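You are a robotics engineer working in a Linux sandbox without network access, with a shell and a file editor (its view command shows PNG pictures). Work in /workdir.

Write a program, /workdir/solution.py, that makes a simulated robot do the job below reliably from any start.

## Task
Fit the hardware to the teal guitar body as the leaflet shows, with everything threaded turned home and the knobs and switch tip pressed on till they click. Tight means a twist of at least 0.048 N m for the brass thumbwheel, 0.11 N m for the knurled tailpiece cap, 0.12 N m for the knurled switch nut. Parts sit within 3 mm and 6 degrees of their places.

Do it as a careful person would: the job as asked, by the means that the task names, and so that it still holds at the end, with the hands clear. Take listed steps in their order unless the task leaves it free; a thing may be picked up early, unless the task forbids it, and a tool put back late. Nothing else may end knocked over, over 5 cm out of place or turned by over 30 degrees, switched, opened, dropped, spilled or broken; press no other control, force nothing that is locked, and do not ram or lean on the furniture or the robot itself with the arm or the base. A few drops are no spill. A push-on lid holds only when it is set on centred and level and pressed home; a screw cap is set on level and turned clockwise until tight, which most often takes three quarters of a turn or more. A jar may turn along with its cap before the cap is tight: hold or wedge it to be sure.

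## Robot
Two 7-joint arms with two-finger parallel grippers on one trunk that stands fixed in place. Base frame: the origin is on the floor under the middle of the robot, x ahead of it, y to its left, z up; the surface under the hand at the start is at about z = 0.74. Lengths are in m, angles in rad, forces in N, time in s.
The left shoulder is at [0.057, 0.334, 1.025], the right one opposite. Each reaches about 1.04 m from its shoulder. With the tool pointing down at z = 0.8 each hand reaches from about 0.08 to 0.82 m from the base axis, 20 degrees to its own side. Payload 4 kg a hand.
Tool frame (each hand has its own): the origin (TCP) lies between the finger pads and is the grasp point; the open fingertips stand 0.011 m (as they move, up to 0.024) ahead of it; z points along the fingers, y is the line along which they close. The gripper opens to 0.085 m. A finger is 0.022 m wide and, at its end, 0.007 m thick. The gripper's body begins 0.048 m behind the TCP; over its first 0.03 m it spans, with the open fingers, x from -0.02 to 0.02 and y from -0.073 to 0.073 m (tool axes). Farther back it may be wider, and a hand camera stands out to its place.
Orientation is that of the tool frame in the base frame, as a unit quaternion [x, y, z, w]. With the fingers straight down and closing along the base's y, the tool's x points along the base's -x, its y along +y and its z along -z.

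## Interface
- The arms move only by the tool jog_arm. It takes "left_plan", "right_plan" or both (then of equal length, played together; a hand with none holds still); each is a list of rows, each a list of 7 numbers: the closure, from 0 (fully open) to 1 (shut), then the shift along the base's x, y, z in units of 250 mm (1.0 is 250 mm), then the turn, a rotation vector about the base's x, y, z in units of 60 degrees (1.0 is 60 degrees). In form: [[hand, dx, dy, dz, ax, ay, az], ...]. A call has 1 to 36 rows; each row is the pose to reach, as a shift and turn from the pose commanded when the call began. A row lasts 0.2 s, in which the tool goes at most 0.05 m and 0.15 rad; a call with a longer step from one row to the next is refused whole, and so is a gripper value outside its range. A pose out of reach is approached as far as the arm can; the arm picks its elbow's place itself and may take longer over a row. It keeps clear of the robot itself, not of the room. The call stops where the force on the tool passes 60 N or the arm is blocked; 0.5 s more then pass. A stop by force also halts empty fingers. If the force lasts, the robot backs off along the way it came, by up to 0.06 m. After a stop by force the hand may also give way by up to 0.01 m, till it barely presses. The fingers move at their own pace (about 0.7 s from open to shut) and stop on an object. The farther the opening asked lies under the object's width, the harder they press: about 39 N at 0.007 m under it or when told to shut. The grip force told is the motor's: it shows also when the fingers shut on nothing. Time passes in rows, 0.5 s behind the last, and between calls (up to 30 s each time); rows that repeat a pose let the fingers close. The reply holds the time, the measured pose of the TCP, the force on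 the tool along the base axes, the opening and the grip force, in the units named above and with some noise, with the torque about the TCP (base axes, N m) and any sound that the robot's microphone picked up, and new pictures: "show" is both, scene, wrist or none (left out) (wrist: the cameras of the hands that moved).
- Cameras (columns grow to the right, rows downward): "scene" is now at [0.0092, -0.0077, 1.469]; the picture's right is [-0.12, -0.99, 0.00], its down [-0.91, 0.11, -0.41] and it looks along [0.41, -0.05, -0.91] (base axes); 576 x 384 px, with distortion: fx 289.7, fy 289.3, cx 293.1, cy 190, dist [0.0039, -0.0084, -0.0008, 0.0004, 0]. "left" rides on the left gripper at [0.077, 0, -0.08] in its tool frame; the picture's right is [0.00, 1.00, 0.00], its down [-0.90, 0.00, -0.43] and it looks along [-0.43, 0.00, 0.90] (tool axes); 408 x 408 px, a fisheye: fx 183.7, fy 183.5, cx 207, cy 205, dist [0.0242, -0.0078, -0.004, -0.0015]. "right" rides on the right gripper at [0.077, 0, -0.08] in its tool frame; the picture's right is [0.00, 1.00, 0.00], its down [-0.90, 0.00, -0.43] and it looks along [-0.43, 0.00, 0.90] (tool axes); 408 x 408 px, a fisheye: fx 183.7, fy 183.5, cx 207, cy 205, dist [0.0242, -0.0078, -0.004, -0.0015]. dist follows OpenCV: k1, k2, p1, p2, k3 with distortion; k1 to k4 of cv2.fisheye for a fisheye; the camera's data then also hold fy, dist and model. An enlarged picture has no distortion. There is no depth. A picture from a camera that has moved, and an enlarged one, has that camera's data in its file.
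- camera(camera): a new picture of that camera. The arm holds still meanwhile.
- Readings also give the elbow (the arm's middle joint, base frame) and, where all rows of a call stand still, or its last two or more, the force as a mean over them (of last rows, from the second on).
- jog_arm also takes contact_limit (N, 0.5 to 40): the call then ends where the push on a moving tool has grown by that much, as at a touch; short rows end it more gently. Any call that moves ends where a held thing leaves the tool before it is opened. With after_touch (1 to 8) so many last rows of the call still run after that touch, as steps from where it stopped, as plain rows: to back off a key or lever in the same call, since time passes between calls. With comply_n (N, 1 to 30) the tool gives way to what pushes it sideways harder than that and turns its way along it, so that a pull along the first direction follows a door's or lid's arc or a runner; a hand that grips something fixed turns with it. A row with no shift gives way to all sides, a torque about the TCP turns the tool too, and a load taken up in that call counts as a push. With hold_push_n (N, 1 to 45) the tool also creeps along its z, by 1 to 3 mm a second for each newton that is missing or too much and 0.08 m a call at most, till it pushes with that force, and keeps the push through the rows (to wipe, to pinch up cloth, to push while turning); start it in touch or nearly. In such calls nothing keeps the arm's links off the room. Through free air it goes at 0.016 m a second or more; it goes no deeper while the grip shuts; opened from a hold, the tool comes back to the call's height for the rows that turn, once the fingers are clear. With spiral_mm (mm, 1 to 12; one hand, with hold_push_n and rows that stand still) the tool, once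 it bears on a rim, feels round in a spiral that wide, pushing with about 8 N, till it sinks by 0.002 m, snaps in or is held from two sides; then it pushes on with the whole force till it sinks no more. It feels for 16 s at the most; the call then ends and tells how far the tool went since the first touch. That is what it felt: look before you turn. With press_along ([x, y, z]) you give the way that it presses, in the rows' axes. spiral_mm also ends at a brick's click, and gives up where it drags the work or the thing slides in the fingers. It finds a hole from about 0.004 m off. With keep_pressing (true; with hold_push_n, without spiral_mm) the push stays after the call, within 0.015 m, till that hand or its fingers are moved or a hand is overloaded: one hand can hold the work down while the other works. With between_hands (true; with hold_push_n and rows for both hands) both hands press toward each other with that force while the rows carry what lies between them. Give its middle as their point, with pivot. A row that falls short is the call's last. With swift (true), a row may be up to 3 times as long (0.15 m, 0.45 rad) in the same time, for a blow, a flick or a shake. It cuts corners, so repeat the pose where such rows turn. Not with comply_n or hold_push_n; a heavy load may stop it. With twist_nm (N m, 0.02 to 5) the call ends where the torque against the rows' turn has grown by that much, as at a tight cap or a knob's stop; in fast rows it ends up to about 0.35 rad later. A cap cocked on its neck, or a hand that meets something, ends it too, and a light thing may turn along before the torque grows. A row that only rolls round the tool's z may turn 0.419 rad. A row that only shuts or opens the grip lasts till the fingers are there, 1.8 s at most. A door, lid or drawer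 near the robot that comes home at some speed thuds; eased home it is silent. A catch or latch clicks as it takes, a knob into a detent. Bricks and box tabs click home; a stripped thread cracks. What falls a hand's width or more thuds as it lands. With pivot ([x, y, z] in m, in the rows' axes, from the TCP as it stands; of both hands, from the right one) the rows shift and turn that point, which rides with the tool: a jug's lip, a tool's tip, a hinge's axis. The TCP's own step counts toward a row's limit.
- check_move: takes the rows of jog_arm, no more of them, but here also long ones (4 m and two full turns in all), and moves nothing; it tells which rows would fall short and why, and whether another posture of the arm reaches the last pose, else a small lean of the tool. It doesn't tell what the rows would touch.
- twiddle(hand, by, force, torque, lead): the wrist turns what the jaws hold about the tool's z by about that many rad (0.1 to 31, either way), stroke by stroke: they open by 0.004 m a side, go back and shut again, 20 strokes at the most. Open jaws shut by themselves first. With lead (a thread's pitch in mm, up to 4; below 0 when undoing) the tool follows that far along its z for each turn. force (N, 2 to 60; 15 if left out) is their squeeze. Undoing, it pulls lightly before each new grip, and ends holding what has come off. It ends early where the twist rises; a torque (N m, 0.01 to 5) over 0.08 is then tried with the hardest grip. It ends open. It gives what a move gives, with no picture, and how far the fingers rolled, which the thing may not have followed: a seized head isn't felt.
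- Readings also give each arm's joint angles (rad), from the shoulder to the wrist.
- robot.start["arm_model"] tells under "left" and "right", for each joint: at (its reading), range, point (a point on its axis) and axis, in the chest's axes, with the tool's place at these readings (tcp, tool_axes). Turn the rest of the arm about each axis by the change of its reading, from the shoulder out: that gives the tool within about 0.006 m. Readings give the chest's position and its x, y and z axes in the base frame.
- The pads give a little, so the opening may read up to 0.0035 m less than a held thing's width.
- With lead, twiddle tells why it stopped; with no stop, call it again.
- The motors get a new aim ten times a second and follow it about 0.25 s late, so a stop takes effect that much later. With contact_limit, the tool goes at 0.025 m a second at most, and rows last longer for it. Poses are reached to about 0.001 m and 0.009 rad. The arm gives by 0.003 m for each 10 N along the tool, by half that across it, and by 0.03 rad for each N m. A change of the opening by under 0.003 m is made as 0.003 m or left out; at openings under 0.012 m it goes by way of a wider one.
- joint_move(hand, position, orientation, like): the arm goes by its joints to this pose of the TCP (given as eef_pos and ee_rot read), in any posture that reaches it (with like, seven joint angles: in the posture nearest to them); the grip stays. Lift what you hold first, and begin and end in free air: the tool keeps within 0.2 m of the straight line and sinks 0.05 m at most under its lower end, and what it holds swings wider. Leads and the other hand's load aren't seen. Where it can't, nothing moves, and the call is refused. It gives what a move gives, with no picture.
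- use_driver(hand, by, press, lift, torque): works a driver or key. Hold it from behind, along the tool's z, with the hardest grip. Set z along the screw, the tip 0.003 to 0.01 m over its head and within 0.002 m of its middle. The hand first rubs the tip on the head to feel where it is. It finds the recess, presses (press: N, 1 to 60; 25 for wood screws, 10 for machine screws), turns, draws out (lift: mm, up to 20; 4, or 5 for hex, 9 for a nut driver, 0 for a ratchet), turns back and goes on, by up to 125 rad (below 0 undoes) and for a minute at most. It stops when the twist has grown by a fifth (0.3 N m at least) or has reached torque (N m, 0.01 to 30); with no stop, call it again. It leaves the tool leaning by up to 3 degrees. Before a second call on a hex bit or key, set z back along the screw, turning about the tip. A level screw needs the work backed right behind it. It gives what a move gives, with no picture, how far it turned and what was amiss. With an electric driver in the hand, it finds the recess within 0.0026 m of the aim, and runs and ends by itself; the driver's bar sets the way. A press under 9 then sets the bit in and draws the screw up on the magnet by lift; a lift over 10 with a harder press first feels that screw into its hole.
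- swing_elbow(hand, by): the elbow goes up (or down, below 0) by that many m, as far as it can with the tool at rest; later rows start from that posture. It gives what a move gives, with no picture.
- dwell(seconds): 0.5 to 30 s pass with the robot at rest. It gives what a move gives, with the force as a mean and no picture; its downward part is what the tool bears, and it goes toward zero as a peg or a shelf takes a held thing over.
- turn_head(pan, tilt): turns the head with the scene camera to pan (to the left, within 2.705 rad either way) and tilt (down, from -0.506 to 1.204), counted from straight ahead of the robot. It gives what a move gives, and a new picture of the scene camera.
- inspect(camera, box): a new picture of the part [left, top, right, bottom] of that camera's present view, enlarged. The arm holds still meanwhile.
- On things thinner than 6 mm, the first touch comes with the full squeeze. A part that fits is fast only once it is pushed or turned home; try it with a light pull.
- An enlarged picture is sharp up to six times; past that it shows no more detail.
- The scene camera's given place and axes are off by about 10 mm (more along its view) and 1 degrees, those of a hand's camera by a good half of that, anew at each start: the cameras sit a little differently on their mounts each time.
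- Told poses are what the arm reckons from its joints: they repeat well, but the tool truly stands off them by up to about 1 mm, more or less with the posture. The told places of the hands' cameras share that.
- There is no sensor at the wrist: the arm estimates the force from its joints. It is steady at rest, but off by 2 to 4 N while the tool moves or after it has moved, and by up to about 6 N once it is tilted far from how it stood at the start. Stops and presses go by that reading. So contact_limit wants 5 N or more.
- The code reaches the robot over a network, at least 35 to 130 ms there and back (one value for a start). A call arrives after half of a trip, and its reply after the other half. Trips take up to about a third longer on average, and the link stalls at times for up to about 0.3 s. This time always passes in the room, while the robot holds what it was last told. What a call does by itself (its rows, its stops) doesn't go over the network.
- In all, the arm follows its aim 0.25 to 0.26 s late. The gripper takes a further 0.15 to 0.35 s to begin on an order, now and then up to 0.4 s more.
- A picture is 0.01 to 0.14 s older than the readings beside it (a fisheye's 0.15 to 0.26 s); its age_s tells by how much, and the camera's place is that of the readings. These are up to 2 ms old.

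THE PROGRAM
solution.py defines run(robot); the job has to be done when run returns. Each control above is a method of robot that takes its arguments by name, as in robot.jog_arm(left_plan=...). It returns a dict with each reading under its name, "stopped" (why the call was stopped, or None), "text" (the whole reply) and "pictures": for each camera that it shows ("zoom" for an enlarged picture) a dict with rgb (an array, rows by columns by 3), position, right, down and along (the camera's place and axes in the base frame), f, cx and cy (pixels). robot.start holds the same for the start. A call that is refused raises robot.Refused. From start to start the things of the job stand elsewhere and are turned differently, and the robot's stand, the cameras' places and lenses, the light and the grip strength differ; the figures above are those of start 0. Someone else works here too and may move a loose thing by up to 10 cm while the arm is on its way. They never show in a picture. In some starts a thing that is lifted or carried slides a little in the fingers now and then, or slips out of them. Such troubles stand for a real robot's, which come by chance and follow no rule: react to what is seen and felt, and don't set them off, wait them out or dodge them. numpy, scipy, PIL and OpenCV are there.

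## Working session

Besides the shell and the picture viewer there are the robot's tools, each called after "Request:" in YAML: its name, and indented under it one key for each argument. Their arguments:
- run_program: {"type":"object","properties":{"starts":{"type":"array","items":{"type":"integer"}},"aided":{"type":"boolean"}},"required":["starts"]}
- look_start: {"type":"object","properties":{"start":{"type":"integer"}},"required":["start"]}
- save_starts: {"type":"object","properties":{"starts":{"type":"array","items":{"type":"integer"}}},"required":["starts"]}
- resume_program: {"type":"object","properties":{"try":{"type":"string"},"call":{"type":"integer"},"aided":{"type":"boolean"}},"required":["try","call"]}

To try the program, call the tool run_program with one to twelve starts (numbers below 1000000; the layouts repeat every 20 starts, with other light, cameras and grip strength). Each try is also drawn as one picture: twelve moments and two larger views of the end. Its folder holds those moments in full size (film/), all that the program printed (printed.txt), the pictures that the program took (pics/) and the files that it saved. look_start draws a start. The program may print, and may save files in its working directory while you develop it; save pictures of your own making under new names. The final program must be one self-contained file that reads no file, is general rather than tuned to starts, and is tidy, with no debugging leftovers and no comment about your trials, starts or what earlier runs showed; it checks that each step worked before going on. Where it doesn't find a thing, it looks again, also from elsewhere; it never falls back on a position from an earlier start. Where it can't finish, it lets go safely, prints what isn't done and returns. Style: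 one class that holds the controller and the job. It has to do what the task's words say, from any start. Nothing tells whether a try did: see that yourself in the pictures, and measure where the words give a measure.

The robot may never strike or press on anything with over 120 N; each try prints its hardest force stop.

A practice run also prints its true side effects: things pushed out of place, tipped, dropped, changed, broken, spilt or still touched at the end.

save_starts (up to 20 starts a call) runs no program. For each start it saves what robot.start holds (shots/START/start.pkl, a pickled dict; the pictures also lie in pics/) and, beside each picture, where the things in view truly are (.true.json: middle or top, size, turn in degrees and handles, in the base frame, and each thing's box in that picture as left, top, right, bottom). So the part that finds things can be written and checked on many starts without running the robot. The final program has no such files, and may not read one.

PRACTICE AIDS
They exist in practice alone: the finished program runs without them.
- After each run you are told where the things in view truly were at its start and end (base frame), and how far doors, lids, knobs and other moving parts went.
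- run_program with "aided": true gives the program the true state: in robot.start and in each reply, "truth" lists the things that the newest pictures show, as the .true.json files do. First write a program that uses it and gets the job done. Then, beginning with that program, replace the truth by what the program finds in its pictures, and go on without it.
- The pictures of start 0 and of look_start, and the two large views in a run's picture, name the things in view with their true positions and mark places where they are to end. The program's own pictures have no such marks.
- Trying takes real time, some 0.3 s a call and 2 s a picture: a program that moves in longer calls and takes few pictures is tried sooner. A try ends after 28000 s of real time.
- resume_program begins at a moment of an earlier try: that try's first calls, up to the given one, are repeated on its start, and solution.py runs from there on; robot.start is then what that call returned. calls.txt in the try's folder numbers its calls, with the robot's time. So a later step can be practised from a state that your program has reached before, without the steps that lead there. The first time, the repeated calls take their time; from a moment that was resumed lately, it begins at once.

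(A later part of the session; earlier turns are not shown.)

```bash
cd /workdir; cat src/see.py
```

```text
    # ------------------------------------------------------------ looking

    def camera(self, hand):
        return self.tool(hand) @ CAMERA_MOUNT @ inverse(self.correction[hand])

    def look(self, hand, points=None, margin=8.0):
        """A picture from a hand's camera at rest, enlarged to the points if any are given."""
        if self.state["time"] - self.moved_at < 0.4:
            self.rest()
        if points is None:
            picture = self.call("camera", camera=hand)["pictures"][hand]
        else:
            seen, size = apply(inverse(self.camera(hand)), np.atleast_2d(points)), np.array(self.fisheye[hand].size)
            pixels = np.clip(project(self.fisheye[hand], seen), 0, size)
            pad = margin * self.fisheye[hand].fx / np.linalg.norm(seen, axis=1).min()
            half = np.clip(np.ptp(pixels, axis=0).max() / 2 + pad, 34, 140)
            middle = np.clip((pixels.min(axis=0) + pixels.max(axis=0)) / 2, half, size - half)
            box = [int(round(v)) for v in (*(middle - half), *(middle + half))]
            picture = self.call("inspect", camera=hand, box=box)["pictures"]["zoom"]
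        image, grain = prepare(picture["rgb"])
        tool = camera_pose(picture) @ inverse(self.mount[hand])
        told, change = tool @ CAMERA_MOUNT, tool[:3, 3] - self.tool(hand)[:3, 3]
        self.bias[hand] += change
        self.aim[hand] = shift(*change) @ self.aim[hand]
        return Record(stop=self.moved_at, told=told, tool=tool, camera=told @ inverse(self.correction[hand]), body=self.body,
                      width=self.width(hand), lens=lens_of(picture), rgb=picture["rgb"], image=image, grain=grain,
                      known=np.zeros(image.shape[:2], np.float32))

    def station(self, hand, eye, yaw=0.0, lean=0.0):
        """Takes a hand's camera to `eye`, or as near as there is reach and room."""
        T = upright((0, 0, 0), yaw, lean)
        T = within_reach(hand, placed(T, np.array(eye, float) - apply(T, CAMERA_MOUNT[:3, 3])), 30)
        self.travel(hand, within_reach(hand, self.raised(hand, T, 15), 10))

    def views_round(self, hand, points, yaw, margin=8.0):
        """Enlarged views of some points from two places, the tool pointing down with that yaw."""
        middle, views = (points.min(axis=0) + points.max(axis=0)) / 2, []
        for offset in ((-28, 50, 190), (12, -50, 190)):
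            self.station(hand, middle + apply(spin(z=yaw), offset), yaw)
            views.append(self.look(hand, points, margin))
        return views

    def glimpse_body(self, view):
        """Lays the body's outline over what is teal in a wide picture: its pose and how well it fits."""
        cell, camera = 4.0, view.camera
        x, y = np.meshgrid(np.arange(100, 1000, cell), np.arange(-600, 600, cell), indexing="ij")
        pixels = project(view.lens, apply(inverse(camera), np.dstack([x, y, np.full(x.shape, self.table + 38)])))
        r, g, b = (sample(view.image, pixels) + 3).transpose(2, 0, 1)
        teal = np.clip((g / r - 1.15) / 0.25, 0, 1) * (b < 1.2 * g) * in_frame(view.lens, pixels)
        best = 0.0, None
        for yaw in np.radians(np.arange(0, 360, 3)):
            corners = apply(spin(z=yaw), OUTLINE)[:, 1::-1] / cell + 65
            shape = cv2.fillPoly(np.zeros((131, 131), np.float32), [np.int32(corners * 16)], 1.0, shift=4)
            template = (2 * shape - cv2.dilate(shape, np.ones((11, 11), np.uint8))) / shape.sum()
            match = cv2.filter2D(teal.astype(np.float32), -1, template, borderType=cv2.BORDER_CONSTANT)
            i = np.unravel_index(match.argmax(), match.shape)
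            if match[i] > best[0]:
                best = match[i], shift(x[i], y[i], self.table + BODY_HEIGHT) @ spin(z=yaw)
        return best

    def find_body(self, hand):
        for eye in ((480, 40, 1150), (420, 200, 1180), (420, -120, 1180), (620, 40, 1180)):
            self.station(hand, eye)
            share, T = self.glimpse_body(self.look(hand))
            if share > 0.55:
                return self.move_body(T)
        raise Setback("the guitar body wasn't found")

    def find_mount(self, hand):
        """Finds where the robot tells the camera to be on the hand. Half a turn from the start, the readings' offset cancels."""
        start, offsets = self.robot.start, []
        self.station(hand, apply(self.body, (55, -60, 230)), split_yaw(told_pose(start, hand))[0] + math.pi)
        self.rest(1.0)
        for readings, pictures in ((start, start), (self.state, self.call("camera", camera=hand))):
            usual = camera_pose(pictures["pictures"][hand]) @ inverse(CAMERA_MOUNT)
            offsets.append(-apply(inverse(usual), told_pose(readings, hand)[:3, 3]))
        self.mount[hand] = shift(*np.mean(offsets, axis=0)) @ CAMERA_MOUNT
        self.note("mount", offsets)

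    def calibrate(self, hand):
        """Finds how the camera truly sits on the hand, from its own fingers and from the body's fittings."""
        fingers, views = [], []
        stops = (((55, -60, 230), 0.0, 85), ((110, 110, 290), 0.0, 50), ((-20, 50, 200), -0.9 * SIDE[hand], 16))
        for i, (eye, yaw, width) in enumerate(stops):
            self.open_to(hand, width)
            self.station(hand, apply(self.body, eye), yaw)
            self.rest(1.0)
            points, tangents = finger_edges(self.width(hand))
            view = self.look(hand, apply(self.tool(hand), points), 12)
            fingers.append(Record(view=view, points=points, tangents=tangents, chain=["camera", inverse(CAMERA_MOUNT)]))
            for x, y, half in ((0, -105, 72), (-40, 5, 72), (-45, 122, 82)):
                views.append((self.look(hand, apply(self.body, (x, y, 0)), half), f"stop {i}"))
        priors = {"camera": (np.eye(4), [8] * 3 + [0.012] * 3)}
        found = {"camera": best_move(fingers, {"camera": np.eye(4)}, "camera", [np.eye(4)], lattice(15, 15, 18, 1.5), 1.0)}
        found = adjust(fingers, found, priors, (2, 1.5, 1, 0.7, 0.5))
        self.correction[hand] = found["camera"]

        def sightings():
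            for view, _ in views:
                view.camera = view.told @ inverse(found["camera"])
            seen = [sight(view, BODY, found["body"], step=2.0) for view, _ in views]
            for s, (view, stop) in zip(seen, views):
                s.chain = ["camera", inverse(view.told), stop, "body"]
            return seen

        found.update({stop: np.eye(4) for _, stop in views}, body=self.body)
        turns = [spin(z=a) for a in np.radians(np.arange(-4.5, 4.6, 1.5))]
        found["body"] = best_move(sightings(), found, "body", turns, lattice(15, 15, 6, 3.0), 2.0)
        priors["body"] = (found["body"], [5, 5, 5, 1e-4, 1e-4, 0.05])
        found = adjust(fingers + sightings(), found, priors, (5, 4, 3, 2, 2, 1.5))
        priors.update({stop: (np.eye(4), [0.1] * 3 + [1e-6] * 3) for _, stop in views})
        seen = sightings()
        found = adjust(fingers + seen, found, priors, (1.5, 1, 0.7, 0.5, 0.5))
        self.note("calibrated", hand, twist_of(found["camera"]) * [1, 1, 1, 200, 200, 200], twist_of(found["body"]), support(fingers, found), support(seen, found), [found[f"stop {i}"][:3, 3] for i in range(3)])
        if min(support(fingers, found), support(seen, found)) < 0.35:
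            raise Setback(f"the {hand} camera couldn't be calibrated")
        self.correction[hand], self.body = found["camera"], found["body"]
        self.table = self.body[2, 3] - BODY_HEIGHT

    def move_body(self, T):
        """Takes a new pose for the body, and for all that is fitted to it."""
        for seat in self.seats:
            if seat.part:
                seat.part.pose = T @ inverse(self.body) @ seat.part.pose
        self.body = T

    def fitted(self, skip=None):
        return [(seat.kind.solids, seat.part.pose) for seat in self.seats if seat.part and seat is not skip]

    def fit_body(self, views, spot, radius, search, others=()):
        """The body's pose as the things round one spot on it give it, and how well the views bear it out."""
        centre = self.body @ shift(*spot[:2])
        things = [(BODY, self.body)] + (self.fitted() if radius > 100 else [])

        def sightings(at):
            moved = at @ inverse(centre)
            covers = [(solids, moved @ T) for solids, T in self.fitted()]
            seen = []
            for view, (solids, T) in itertools.product(views, things):
                s = sight(view, solids, moved @ T, ("body", inverse(centre) @ T), 1.0 + radius // 100,
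                          [*others, *covers] if solids is BODY else [*others, (BODY, moved @ self.body)])
                near = np.linalg.norm(apply(inverse(centre) @ T, s.points)[:, :2], axis=1) < radius
                s.points, s.tangents = s.points[near], s.tangents[near]
                seen.append(s)
            return seen

        seen, coarse = sightings(centre), search > 8
        turns = [spin(z=a) for a in np.radians(np.arange(-4.5, 4.6, 1.5) if coarse else [0])]
        start = best_move(seen, {"body": centre}, "body", turns, lattice(search, search, 0, 2 if coarse else 0.5), 1.5 if coarse else 0.3)
        priors = {"body": (start, [3, 3, 0.7, 1e-5, 1e-5, 0.03 if coarse else 0.003])}
        found = adjust(seen, {"body": start}, priors, (3, 2, 1.5) if coarse else (1.5, 1))
        seen = sightings(found["body"])
        found = adjust(seen, found, priors, (1, 0.7, 0.5))
        return found["body"] @ inverse(centre) @ self.body, support(seen, found)

    def refind_body(self, hand):
        self.find_body(hand)
        views = []
        for eye in ((55, -60, 290), (20, 90, 290)):
            self.station(hand, apply(self.body, eye))
            views += [self.look(hand, apply(self.body, (-30, y, 0)), 105) for y in (-70, 100)]
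        body, fit = self.fit_body(views, np.zeros(2), 250, 16)
        self.note("body refound", twist_of(body), fit)
        self.show("body", views, [(BODY, body)])
        if fit < 0.3:
            raise Setback("the guitar body wasn't made out")
        self.move_body(body)

    def survey(self, hand, low, high, height=370.0):
        """Enlarged pictures of a rectangle of the bench from three places above it."""
        counts = np.ceil((high - low) / 175 - 0.05).astype(int)
        size, views = (high - low) / counts, []
        for offset in ((0.055, -0.26), (0.055, 0.26), (-0.16, 0)):
            self.station(hand, (*((low + high) / 2 + height * np.array(offset)), self.table + height))
            for cell in np.ndindex(*counts):
                corners = [(*(low + size * np.add(cell, c)), self.table + 12) for c in np.ndindex(2, 2)]
                views.append(self.look(hand, corners, 3))
        return views

    def side_of(self, hand):
        """The stretch of bench beside the body that holds a hand's parts."""
        near, far = (200, 510) if hand == "left" else (-545, -215)
        return self.body[:2, 3] + (-200, near), self.body[:2, 3] + (315, far)

    def floors(self, spot=None):
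        over_body = spot is not None and beyond_rim(self.body, spot) < 130
        return [self.table, self.table + BOARD_HEIGHT] + [self.body[2, 3]] * over_body

    def possible(self, kind, T):
        """Whether a part could be there: borne by something, in nothing else, and not taken for one there before."""
        filling, middle = filling_of(kind, T), middle_of(kind, T)
        taken = inside(BODY, apply(inverse(self.body), filling), 0.5) * 2.5 + (filling[:, 2] < self.table - 2)
        for board in self.boards.values():
            taken += inside(BOARD, apply(inverse(board), filling), -2)
        for part in self.parts:
            if part.pose is not None:
                taken += inside(part.kind.solids, apply(inverse(part.pose), filling), 0.5)
        errors = sum(mirage.kind is kind and norm(middle - mirage.spot) < mirage.reach for mirage in self.mirages)
        return taken.mean() < 0.25 and errors < 2 and self.headroom([outline_of(kind, T)], [3]).min() < 11

    def as_it_fell(self, part, T):
        """Which way up a part is that looks the same either way, judging by the way in which it has toppled."""
        if part.sided:
            axis = part.last_pose[:3, 2]
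            return righted(part.kind, T, axis - 0.05 * UP * (axis @ (middle_of(part.kind, T) - middle_of(part.kind, part.last_pose))))
        return righted(part.kind, T, UP + 0.3 * unit(T[:3, 3] - self.boards[part.kind.hand][:3, 3]))

    def seek(self, chart, views, parts, floors, effort=0, least=0.38):
        """Gives those parts their poses that a survey shows."""
        for found in find_parts(chart, views, [part.kind for part in parts], floors, self.possible, effort, least):
            part = next(part for part in parts if part.kind is found.kind and part.pose is None)
            part.pose = self.as_it_fell(part, found.pose)
            self.note("found", part.kind.name, middle_of(part.kind, part.pose), "tilt", math.degrees(tilt_of(part.pose)), "fit", found.support, "effort", effort)

    def take_stock(self, hand):
        """Finds the board, the parts and the rag on one side."""
        low, high = self.side_of(hand)
        self.open_to(hand, FULL_OPEN)
        views = self.survey(hand, low, high)
        chart = chart_of(views, low - 15, high + 15, self.table + 14)
        board, fit = find_board(chart, views, self.table)
        if fit < 0.3:
            raise Setback(f"the {hand} board wasn't found")
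        self.boards[hand] = placed(board, (*board[:2, 3], self.table))
        self.fixtures += find_rag(views, low, high + (150, 0), self.table)
        self.seek(chart, views, [part for part in self.parts if part.kind.hand == hand and part.pose is None], self.floors())
        self.show("stock", views, [(p.kind.solids, p.pose) for p in self.parts if p.pose is not None and p.kind.hand == hand])

    def rule_out_known(self, views, part):
        things = [(BOARD, T) for T in self.boards.values()]
        things += [(other.kind.solids, other.pose) for other in self.parts if other.pose is not None and other is not part]
        for view in views:
            mark_known(view, things)

    def recognise(self, part, views):
        """Brings a loose part's pose up to date from close views. Tells whether they show it."""
        kind, floors = part.kind, floors_for(part.kind, self.floors(part.pose[:3, 3]))
        self.rule_out_known(views, part)
        centre = shift(*middle_of(kind, part.pose))
        link = inverse(centre) @ part.pose
        seen = [sight(view, kind.solids, part.pose, ("thing", link), 2.0) for view in views]
        turns = [spin(z=a) for a in np.radians(np.arange(-12, 13, 3) if tilt_of(link) > 0.3 or not kind.round else [0])]
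        moved = best_move(seen, {"thing": centre}, "thing", turns, lattice(9, 9, 2, 1.0), 0.8) @ link
        near = [z for z in floors if abs(z - outline_of(kind, part.pose)[:, 2].min()) < 12] or floors
        others = [(p.kind.solids, p.pose) for p in self.parts if p is not part and p.pose is not None
                  and norm(p.pose[:3, 3] - centre[:3, 3]) < kind.half[0] + p.kind.half[0] + 5]
        pose, fit = max((settle(kind, T, views, near, others) for T in (part.pose, moved)), key=lambda found: found[1])
        pose, fit = rock(kind, pose, fit, views, others)
        self.note("examined", kind.name, middle_of(kind, pose), middle_of(kind, pose) - centre[:3, 3], "tilt", math.degrees(tilt_of(pose)), "fit", fit, "colour", off_colour(kind, colour_of(kind, pose, views)))
        self.show("examine", views, [(kind.solids, pose)])
        part.fit = fit - 0.25 * off_colour(kind, colour_of(kind, pose, views))
        if part.fit < least_fit(part):
            self.mirages.append(Record(kind=kind, spot=centre[:3, 3], reach=5, fit=part.fit))
        part.pose = None if part.fit < least_fit(part) else self.as_it_fell(part, pose)
        return part.pose is not None

    def search(self, hand, part):
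        """Looks for a part round where it was last seen, then farther, then all over; less fussily each time."""
        centre, height, plain = self.body[:2, 3], 370 - 30 * (part.misses % 3), ((1, 0),)
        areas = [(*self.side_of(hand), height, plain), (centre + (-200, -20), centre + (230, 230), height, plain),
                 (centre + (-200, -230), centre + (230, 20), height, plain)]
        if part.last_pose is not None:
            spot = middle_of(part.kind, part.last_pose)[:2]
            areas = [(spot - r, spot + r, h, ((1, 0), (2, 0), (1, 0.15))) for r, h in ((85, 270), (170, 340))] + areas
        self.open_to(hand, FULL_OPEN)
        for low, high, height, passes in areas:
            views = self.survey(hand, low, high, height)
            self.rule_out_known(views, part)
            chart = chart_of(views, low - 15, high + 15, self.table + 14)
            for effort, slack in passes:
                self.seek(chart, views, [part], self.floors((low + high) / 2), effort, 1.4 * least_fit(part) - 0.24 - slack)
                if part.pose is not None:
                    self.show("search", views, [(part.kind.solids, part.pose)])
                    yaw = easy_yaw(hand, part.pose[:3, 3]) + 0.8 * math.sin(2 * len(self.mirages))
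                    if self.recognise(part, self.views_round(hand, outline_of(part.kind, part.pose), yaw, 12)):
                        return
            self.show("search", views, [])
        self.dropped = part
        part.misses += 1
        part.searches += 1
        self.mirages = [mirage for mirage in self.mirages if mirage.fit < least_fit(part) and part.searches < 4]
        self.refind_body(hand)
        raise Setback(f"the {part.kind.name} wasn't found")
```

```bash
cd /workdir; cat src/grasp.py
```

```text
    # ------------------------------------------------------------ picking up and setting down

    def plan_grasp(self, hand, part):
        """The best grasp of a part as it lies, other than those that have led nowhere."""
        grasps = grasps_of(part.kind, part.pose)
        for grasp, tried in itertools.product(grasps, part.tried):
            if norm(grasp.tool[:3, 3] - tried[:3, 3]) < 6 and np.vdot(grasp.tool[:3, :3], tried[:3, :3]) > 2.9:
                grasp.cost += 3
        return self.choose(hand, grasps, part)

    def lose(self, part):
        if part.pose is not None:
            part.last_pose = part.pose
        part.pose = None

    def locate(self, hand, part, yaw, margin):
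        """Looks closely at a loose part and gives the views, or gives it up as lost."""
        expected, views = part.pose, self.views_round(hand, outline_of(part.kind, part.pose), yaw, margin)
        part.last_pose = expected if part.sided else part.last_pose
        if not self.recognise(part, views):
            self.dropped, part.last_pose = part, expected
            part.misses += 1
            part.searches += 0.25
            raise Setback(f"the {part.kind.name} isn't where it was expected")
        return views

    def give_up(self, part, grasp, why):
        part.misses += 1
        part.tried.append(grasp.tool)
        raise Setback(f"the {part.kind.name} {why}")

    def pick(self, hand, part):
        """Takes up a loose part. Tells whether it is held so that it can go straight to its place."""
        kind = part.kind
        grasp = self.plan_grasp(hand, part)
        yaw = split_yaw(grasp.tool)[0] if grasp and part.misses % 2 == 0 else easy_yaw(hand, part.pose[:3, 3]) + 0.8 * math.sin(2 * part.misses)
        self.open_to(hand, grasp.widths[0] if grasp else FULL_OPEN)
        self.locate(hand, part, yaw, 12)
        grasp = self.plan_grasp(hand, part) or self.make_room(hand, part)
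        if grasp is None:
            raise Setback(f"there was no room for the fingers at the {kind.name}")
        self.open_to(hand, grasp.widths[0])
        depth = tip_reach(grasp.widths[1]) - outline_of(kind, inverse(grasp.tool) @ part.pose)[:, 2].min()
        self.travel(hand, self.raised(hand, grasp.tool @ shift(z=-depth - 7), 3, 2))
        views = [self.look(hand, outline_of(kind, part.pose), 10)]
        pose, fit = max((fit_part(kind, part.pose, views, STEADY, (reach, reach * 0.7, 1.2, 0.7, 0.5)) for reach in (1.5, 3.5)),
                        key=lambda found: found[1])
        self.note("hover", middle_of(kind, pose) - middle_of(kind, part.pose), "fit", fit, "yaw, tip", split_yaw(grasp.tool), "cost", grasp.cost, grasp.widths, grasp.direct, "depth", depth)
        self.show("hover", views[-1:], [(kind.solids, pose)])
        if fit < 0.45 and any(norm(grasp.tool[:3, 3] - tried[:3, 3]) < 12 for tried in part.tried):
            pose = part.pose
        elif fit < 0.45:
            self.give_up(part, grasp, "has moved")
        elif other_way_round(kind, pose, views):
            part.pose = upended(kind, pose)
            self.give_up(part, grasp, "lies the other way round")
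        goal, part.pose = pose @ inverse(part.pose) @ grasp.tool, pose
        short = self.feel(hand, goal, 4)
        if short > max(min(depth / 3, 3), 1.8):
            self.give_up(part, grasp, "has something in the fingers' way")
        if grasp.sidle is not None:
            self.jog(hand, [shift(*share * grasp.sidle) @ self.aim[hand] for share in (0.4, 0.7, 1)])
            self.note("sidled", self.tool(hand)[:3, 3] - goal[:3, 3], self.state[hand + "_ft_force"])
        self.grip(hand, grasp.squeeze)
        self.note("gripped", self.width(hand), self.state[hand + "_grasp_force"], "short", short, twist_of(inverse(goal) @ self.tool(hand)) * [1, 1, 1, 57, 57, 57])
        part.in_hand, part.span = between_pads(kind, inverse(self.tool(hand)) @ pose), grasp.widths[1]
        self.held[hand], part.pose, part.last_pose = part, None, pose
        if not self.holding(hand):
            if part.fit < 0.7:
                self.mirages.append(Record(kind=kind, spot=middle_of(kind, pose), reach=kind.half[0], fit=part.fit - 0.1))
            self.give_up(part, grasp, "was missed")
        if abs(middle_of(kind, pose)[2] - kind.height / 2 - self.table - BOARD_HEIGHT - STAND_HEIGHT) < 2 and kind.height < 7:
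            self.fixtures.append(prism(apply(pose, kind.outline * (0.8, 0.8, 0))))
        self.move(hand, shift(z=10) @ self.aim[hand], pace=0.2)
        return grasp.direct

    def fit_held(self, hand, view):
        """Finds how a part truly sits in the fingers. Tells how far that is from what was thought."""
        part = self.held[hand]
        kind, centre = part.kind, shift(*middle_of(part.kind, part.in_hand))
        link, solids = inverse(centre) @ part.in_hand, kind.solids
        if kind is PAD:
            solids = [block(*np.where(np.abs(part.in_hand[1, :2]) > 0.7, view.width / 2, kind.half), 0.5, 0, kind.wall[1])]

        def sighting(at):
            return [sight(view, solids, view.tool @ at @ link, (view.tool, "held", link), 1.0)]

        def fitted(start, spread):
            found = {"held": start}
            for reaches in ((2, 1.5), (1, 0.7, 0.5)):
                seen = sighting(found["held"])
                found = adjust(seen, found, {"held": (start, np.array(spread))}, reaches)
            return found["held"] @ link, support(seen, found)

        yaw = 1e-4 if kind.round else 0.005
        in_hand, fit = fitted(centre, [1, 0.3, 0.3, 0.003, 0.02, yaw])
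        turns = [spin(y=a) for a in np.radians(np.arange(-40, 41, 5 if kind.round else 2.5))]
        slid = best_move(sighting(centre), {"held": centre}, "held", turns, lattice(14, 0, 10, 1.0), 0.6)
        slid, slid_fit = fitted(slid, [3, 0.5, 3, 0.01, 0.1, 2 * yaw])
        self.note("in hand", middle_of(kind, in_hand) - centre[:3, 3], np.degrees(turn_of(in_hand @ inverse(part.in_hand))), fit, "| slid", middle_of(kind, slid) - centre[:3, 3], np.degrees(turn_of(slid @ inverse(part.in_hand))), slid_fit, "w", self.width(hand))
        if slid_fit > fit + 0.06 + 0.25 * norm(turn_of(slid @ inverse(in_hand))):
            in_hand, fit = slid, slid_fit
        self.show("held", [view], [(solids, view.tool @ in_hand)])
        if fit < 0.45:
            raise Setback(f"the {kind.name} wasn't made out in the fingers")
        change = np.linalg.norm(outline_of(kind, in_hand) - outline_of(kind, part.in_hand), axis=1).max()
        part.in_hand = in_hand
        return change

    def let_go(self, hand, gap=4.0, wipe=False):
        """Opens and draws back. A hand that leans sideways can `wipe` the part over with its upper finger."""
        part = self.held[hand]
        part.pose = self.tool(hand) @ part.in_hand
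        self.grip(hand, part.span + 2 * gap)
        self.held[hand] = None
        if wipe:
            self.move(hand, shift(*-20 * self.aim[hand][:2, 2]) @ self.aim[hand], pace=0.08)
        self.back_off(hand)

    def set_down(self, hand):
        """Puts the held part on a free spot of its board, as nearly upright as the hand can lean."""
        part, board = self.held[hand], self.boards[hand]
        kind, floor = part.kind, board[2, 3] + BOARD_HEIGHT
        plan = landing(kind, part.in_hand, part.span, 0.6 ** max(self.balks - 1, 0))
        self.balks += 1
        turn = np.cross(plan.up, -UP)
        level = DOWN @ pose(turn=turn * math.acos(-plan.up[2]) / max(norm(turn), 1e-9))
        lying = level @ part.in_hand
        level = shift(*-middle_of(kind, lying)[:2], plan.fall - outline_of(kind, lying)[:, 2].min()) @ level
        spots = apply(board, lattice(120, 60, 0, 20.0) + (0, 0, BOARD_HEIGHT + 1))
        free = (self.headroom(list(spots[:, None]), kind.half[0] + np.arange(5, 50, 10)) > 0).sum(axis=0)
        costs = 3.0 * (5 - free) + 30 * (free == 0) + np.linalg.norm(spots - board[:3, 3], axis=1) / 60
        options = []
        for i, yaw in itertools.product(costs.argsort()[:30], np.arange(24) * math.pi / 12):
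            tool = shift(*spots[i, :2], floor) @ spin(z=yaw) @ level
            turned = abs(wrap(heading((tool @ part.in_hand)[:3, 2]) - easy_yaw(hand, spots[i]))) * (plan.tilt > kind.rights)
            folded = max(370 - norm(to_wrist(hand, tool)), 0)
            options.append(Record(tool=tool, widths=(part.span + 3,), cost=costs[i] + 1.5 * turned + 0.08 * folded + 3 * (self.balks > 1) * math.sin(self.balks + yaw)))
        spot = self.choose(hand, options)
        if spot is None:
            raise Setback(f"there is no room to set the {kind.name} down")
        self.note("setting down", kind.name, "lean", math.degrees(math.acos(-plan.up[2])), "tilt", plan.tilt, "fall", plan.fall, "yaw, tip", split_yaw(spot.tool), spot.tool[:3, 3], "cost", spot.cost)
        if plan.up[2] > -0.85:
            self.carry(hand, self.raised(hand, upright(spot.tool[:3, 3], split_yaw(spot.tool)[0]), 20))
        self.carry(hand, self.raised(hand, shift(z=12) @ spot.tool, 8, 2))
        self.feel(hand, shift(z=-0.8) @ spot.tool, 2, limit=15.0)
        self.note("touched down", self.tool(hand)[2, 3] - spot.tool[2, 3], self.state[hand + "_joint angles"], self.width(hand), self.state[hand + "_ft_force"])
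        sideways = abs(plan.up[1]) > 0.3
        self.let_go(hand, 1.6 if sideways else 4, sideways and plan.tilt > 105)
        self.balks = 0
        if plan.up[2] > -0.7:
            self.cramped.add(hand)
        tilt = 0 if plan.tilt <= kind.rights else min(kind.rests, key=lambda rest: abs(rest - plan.tilt))
        part.pose = part.last_pose = lying_level(kind, part.pose, tilt, floor)

    def nudge_body(self, hand, spot, way):
        """Slides the body a little with the sides of the open fingers on its rim at a spot. Tells whether they had room."""
        tips = (*spot[:2], self.table + 29 + tip_reach(50))
        options = [Record(tool=upright(tips - gap * way, heading(side * way)), widths=(50,), cost=gap / 4, gap=gap)
                   for side in (1, -1) for gap in (18, 22, 26)]
        start = self.choose(hand, options)
        if start is not None:
            self.open_to(hand, 50)
            self.travel(hand, self.raised(hand, start.tool, 5, 14))
            self.move(hand, start.tool, pace=0.2)
            self.move(hand, shift(*(start.gap - 11 + NUDGE) * way) @ start.tool, pace=0.06)
            self.note("nudged", self.state[hand + "_ft_force"], start.gap)
            self.nudged += NUDGE * way
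            self.move_body(shift(*NUDGE * way) @ self.body)
            self.move(hand, start.tool, pace=0.3)
            self.refind_body(hand)
        return start is not None

    def drag(self, hand, part, steps):
        """Slides a loose part with the fingertips pressed on its top, by the first of some steps that leaves the hand room."""
        width = 12 if part.kind is WASHER else 0
        for step in steps:
            shares = np.linspace(0, 1, int(norm(step) / 5) + 3)
            start = self.choose(hand, touches_of(part.kind, part.pose, width), part, np.outer(shares[::-2], step))
            if start is not None:
                self.open_to(hand, width)
                self.travel(hand, self.raised(hand, start.tool, 6, 3))
                pressed = shift(z=-5.5) @ start.tool
                self.jog(hand, self.path(hand, [pressed], 0.08))
                self.jog(hand, [shift(*share * step) @ pressed for share in shares])
                self.note("dragged", step, self.tool(hand)[:3, 3] - start.tool[:3, 3] - step, self.state[hand + "_ft_force"], "cost", start.cost)
                part.pose = shift(*step) @ part.pose
                return self.back_off(hand)
        part.misses += 1
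        raise Setback(f"the {part.kind.name} can't be slid")

    def ledges(self, spot):
        """Poses along the edges of the surface that bears a spot, with x pointing outward."""
        board = min(self.boards.values(), key=lambda T: norm(T[:3, 3] - spot))
        if spot[2] > self.body[2, 3] - POCKET_DEPTH / 2:
            edges = zip(apply(self.body, OUTLINE), apply(self.body, OUTLINE[1:]))
        elif spot[2] > self.table + BODY_HEIGHT / 2:
            edges = [apply(self.body, POCKET_MOUTH)]
        elif spot[2] > self.table + BOARD_HEIGHT / 2:
            edges = [apply(board, np.c_[edge, (BOARD_HEIGHT,) * 2]) for edge in BOARD_EDGES]
        else:
            edges = [np.array([(board[0, 3] - BENCH_FRONT, spot[1] + y, self.table) for y in (200, -200)])]
        return [shift(*(a + share * (b - a))) @ spin(z=heading(b - a) - math.pi / 2)
                for a, b in edges for share in np.linspace(0, 1, int(norm(b - a) / 20) + 3)[1:-1]]

    def nearest_ledge(self, hand, part):
        """The edge to which a flat part is best slid, and the yaw of the tool that takes it there."""
        spot, ledges, options = part.pose[:3, 3], self.ledges(part.pose[:3, 3]), []
        ways = np.array([np.linspace(spot, ledge[:3, 3], 24) for ledge in ledges])
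        ways[..., 2] = spot[2] + 1.5
        blocked = (self.headroom(list(ways.reshape(-1, 1, 3)), (14, 21), part) < 0).reshape(2, len(ledges), -1)
        for i, (ledge, share) in enumerate(zip(ledges, blocked.mean(axis=(0, 2)))):
            way = ledge[:3, 3] - spot
            cost = norm(way) * (0.05 + 3 * share) + 3 * (1 - unit(way) @ ledge[:3, 0]) + 3 * part.misses * math.sin(i * part.misses) ** 2
            options += [Record(tool=upright(apply(ledge, (12, 0, 1 + tip_reach(38))), heading(side * ledge[:3, 0])),
                               widths=(38,), cost=cost, ledge=ledge, side=side) for side in (1, -1)]
        return self.choose(hand, options, part)

    def overhang(self, hand, part):
        """Slides a washer, which gives the pads no hold where it lies flat, out over an edge.

        Over a low edge it tips and can be taken as usual. At a high one it stays level: the grasp for that is given,
        in which the fingers go down beyond the edge and sidle up to it.
        """
        plan, level = self.nearest_ledge(hand, part), part.pose[2, 3]
        if plan is None:
            return None
        ledge, search = plan.ledge, 18 if plan.ledge[2, 3] < self.table + 1 else 6
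        inset = -9 if abs(ledge[2, 3] - self.table - BOARD_HEIGHT) < 1 else 2.0
        self.note("ledge", ledge[:3, 3], heading(ledge[:3, 0]), plan.cost, plan.side)
        for _ in range(9):
            self.open_to(hand, 40)
            views = self.locate(hand, part, heading(plan.side * ledge[:3, 0]), 30)
            if tilt_of(part.pose) > 0.2 or abs(part.pose[2, 3] - level) > 4:
                return self.plan_grasp(hand, part)
            step = (apply(ledge, (-search - 6, 0, 0)) - part.pose[:3, 3]) * (1, 1, 0)
            at = apply(inverse(ledge), part.pose[:3, 3])
            if at[0] > -search - 12 and abs(at[1]) < 12:
                (ledge, fit), search = fit_ledge(views, ledge @ shift(y=at[1]), search), 3
                at = apply(inverse(ledge), part.pose[:3, 3])
                self.note("ledge seen", ledge[:3, 3], heading(ledge[:3, 0]), "fit", fit, "washer at", at)
                self.show("ledge", views, [([block(20, 30, 0.5, -1, 0, at=(-20, 0), rims=[1], sides=False)], ledge)])
                if fit < 0.4:
                    raise Setback("the edge beside the washer wasn't made out")
                if inset > 0 and at[0] > -inset - 1.2:
                    tool = upright(apply(ledge, (14.5, at[1], tip_reach(28) - 4)), heading(plan.side * ledge[:3, 0]))
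                    return Record(tool=tool, sidle=-5 * ledge[:3, 0], widths=(38, 28), squeeze=25, direct=True, cost=0)
                step = ledge[:3, 0] * (-inset - at[0])
            self.drag(hand, part, [step * min(1, most / norm(step)) for most in (110, 40, 15)])
        return None

    def make_room(self, hand, part):
        """Deals with a part that the fingers can't get at, by shifting the body, a neighbour or the part itself."""
        if part.kind is WASHER and tilt_of(part.pose) < 0.2:
            return self.overhang(hand, part)
        middle, outline = middle_of(part.kind, part.pose), outline_of(part.kind, part.pose)
        way = unit((self.body[:3, 3] - middle) * (1, 1, 0))
        if 0 < beyond_rim(self.body, middle) < 32 and norm(self.nudged + NUDGE * way) < 1.6 * NUDGE:
            rim = next(spot for spot in middle + np.outer(np.arange(500), way) if beyond_rim(self.body, spot) < 0)
            if self.nudge_body(hand, rim, way):
                return None
        part.misses += 1
        for other in sorted(self.loose(), key=lambda p: math.inf if p.pose is None else norm(p.pose[:3, 3] - middle)):
            if other is not part and other.pose is not None and norm(other.pose[:3, 3] - middle) < 40 + other.kind.half[0]:
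                if self.plan_grasp(hand, other) and other.misses < 2:
                    other.misses += 1
                    self.pick(hand, other)
                    return self.set_down(hand)
        outline[:, 2] = middle[2] = outline[:, 2].min() + 2
        steps = np.array([apply(spin(z=a), (r, 0, 0)) for r in (8, 16, 28) for a in np.arange(12) * math.pi / 6 + part.misses])
        free = (self.headroom([outline + step for step in steps], (1, 5, 10, 15, 20, 30), part) > 0).sum(axis=0)
        blocked = self.headroom([outline + step / 2 for step in steps], [0], part)[0] < 0
        falls = np.maximum(*(self.headroom(list((middle + share * steps)[:, None]), [0], part)[0] for share in (1, 1.4)))
        return self.drag(hand, part, steps[np.argsort(3 * blocked + 4 * (falls > 14) - free, kind="stable")[:8]])

    def loose(self):
        return [part for part in self.parts if not any(seat.part is part for seat in self.seats)]
```

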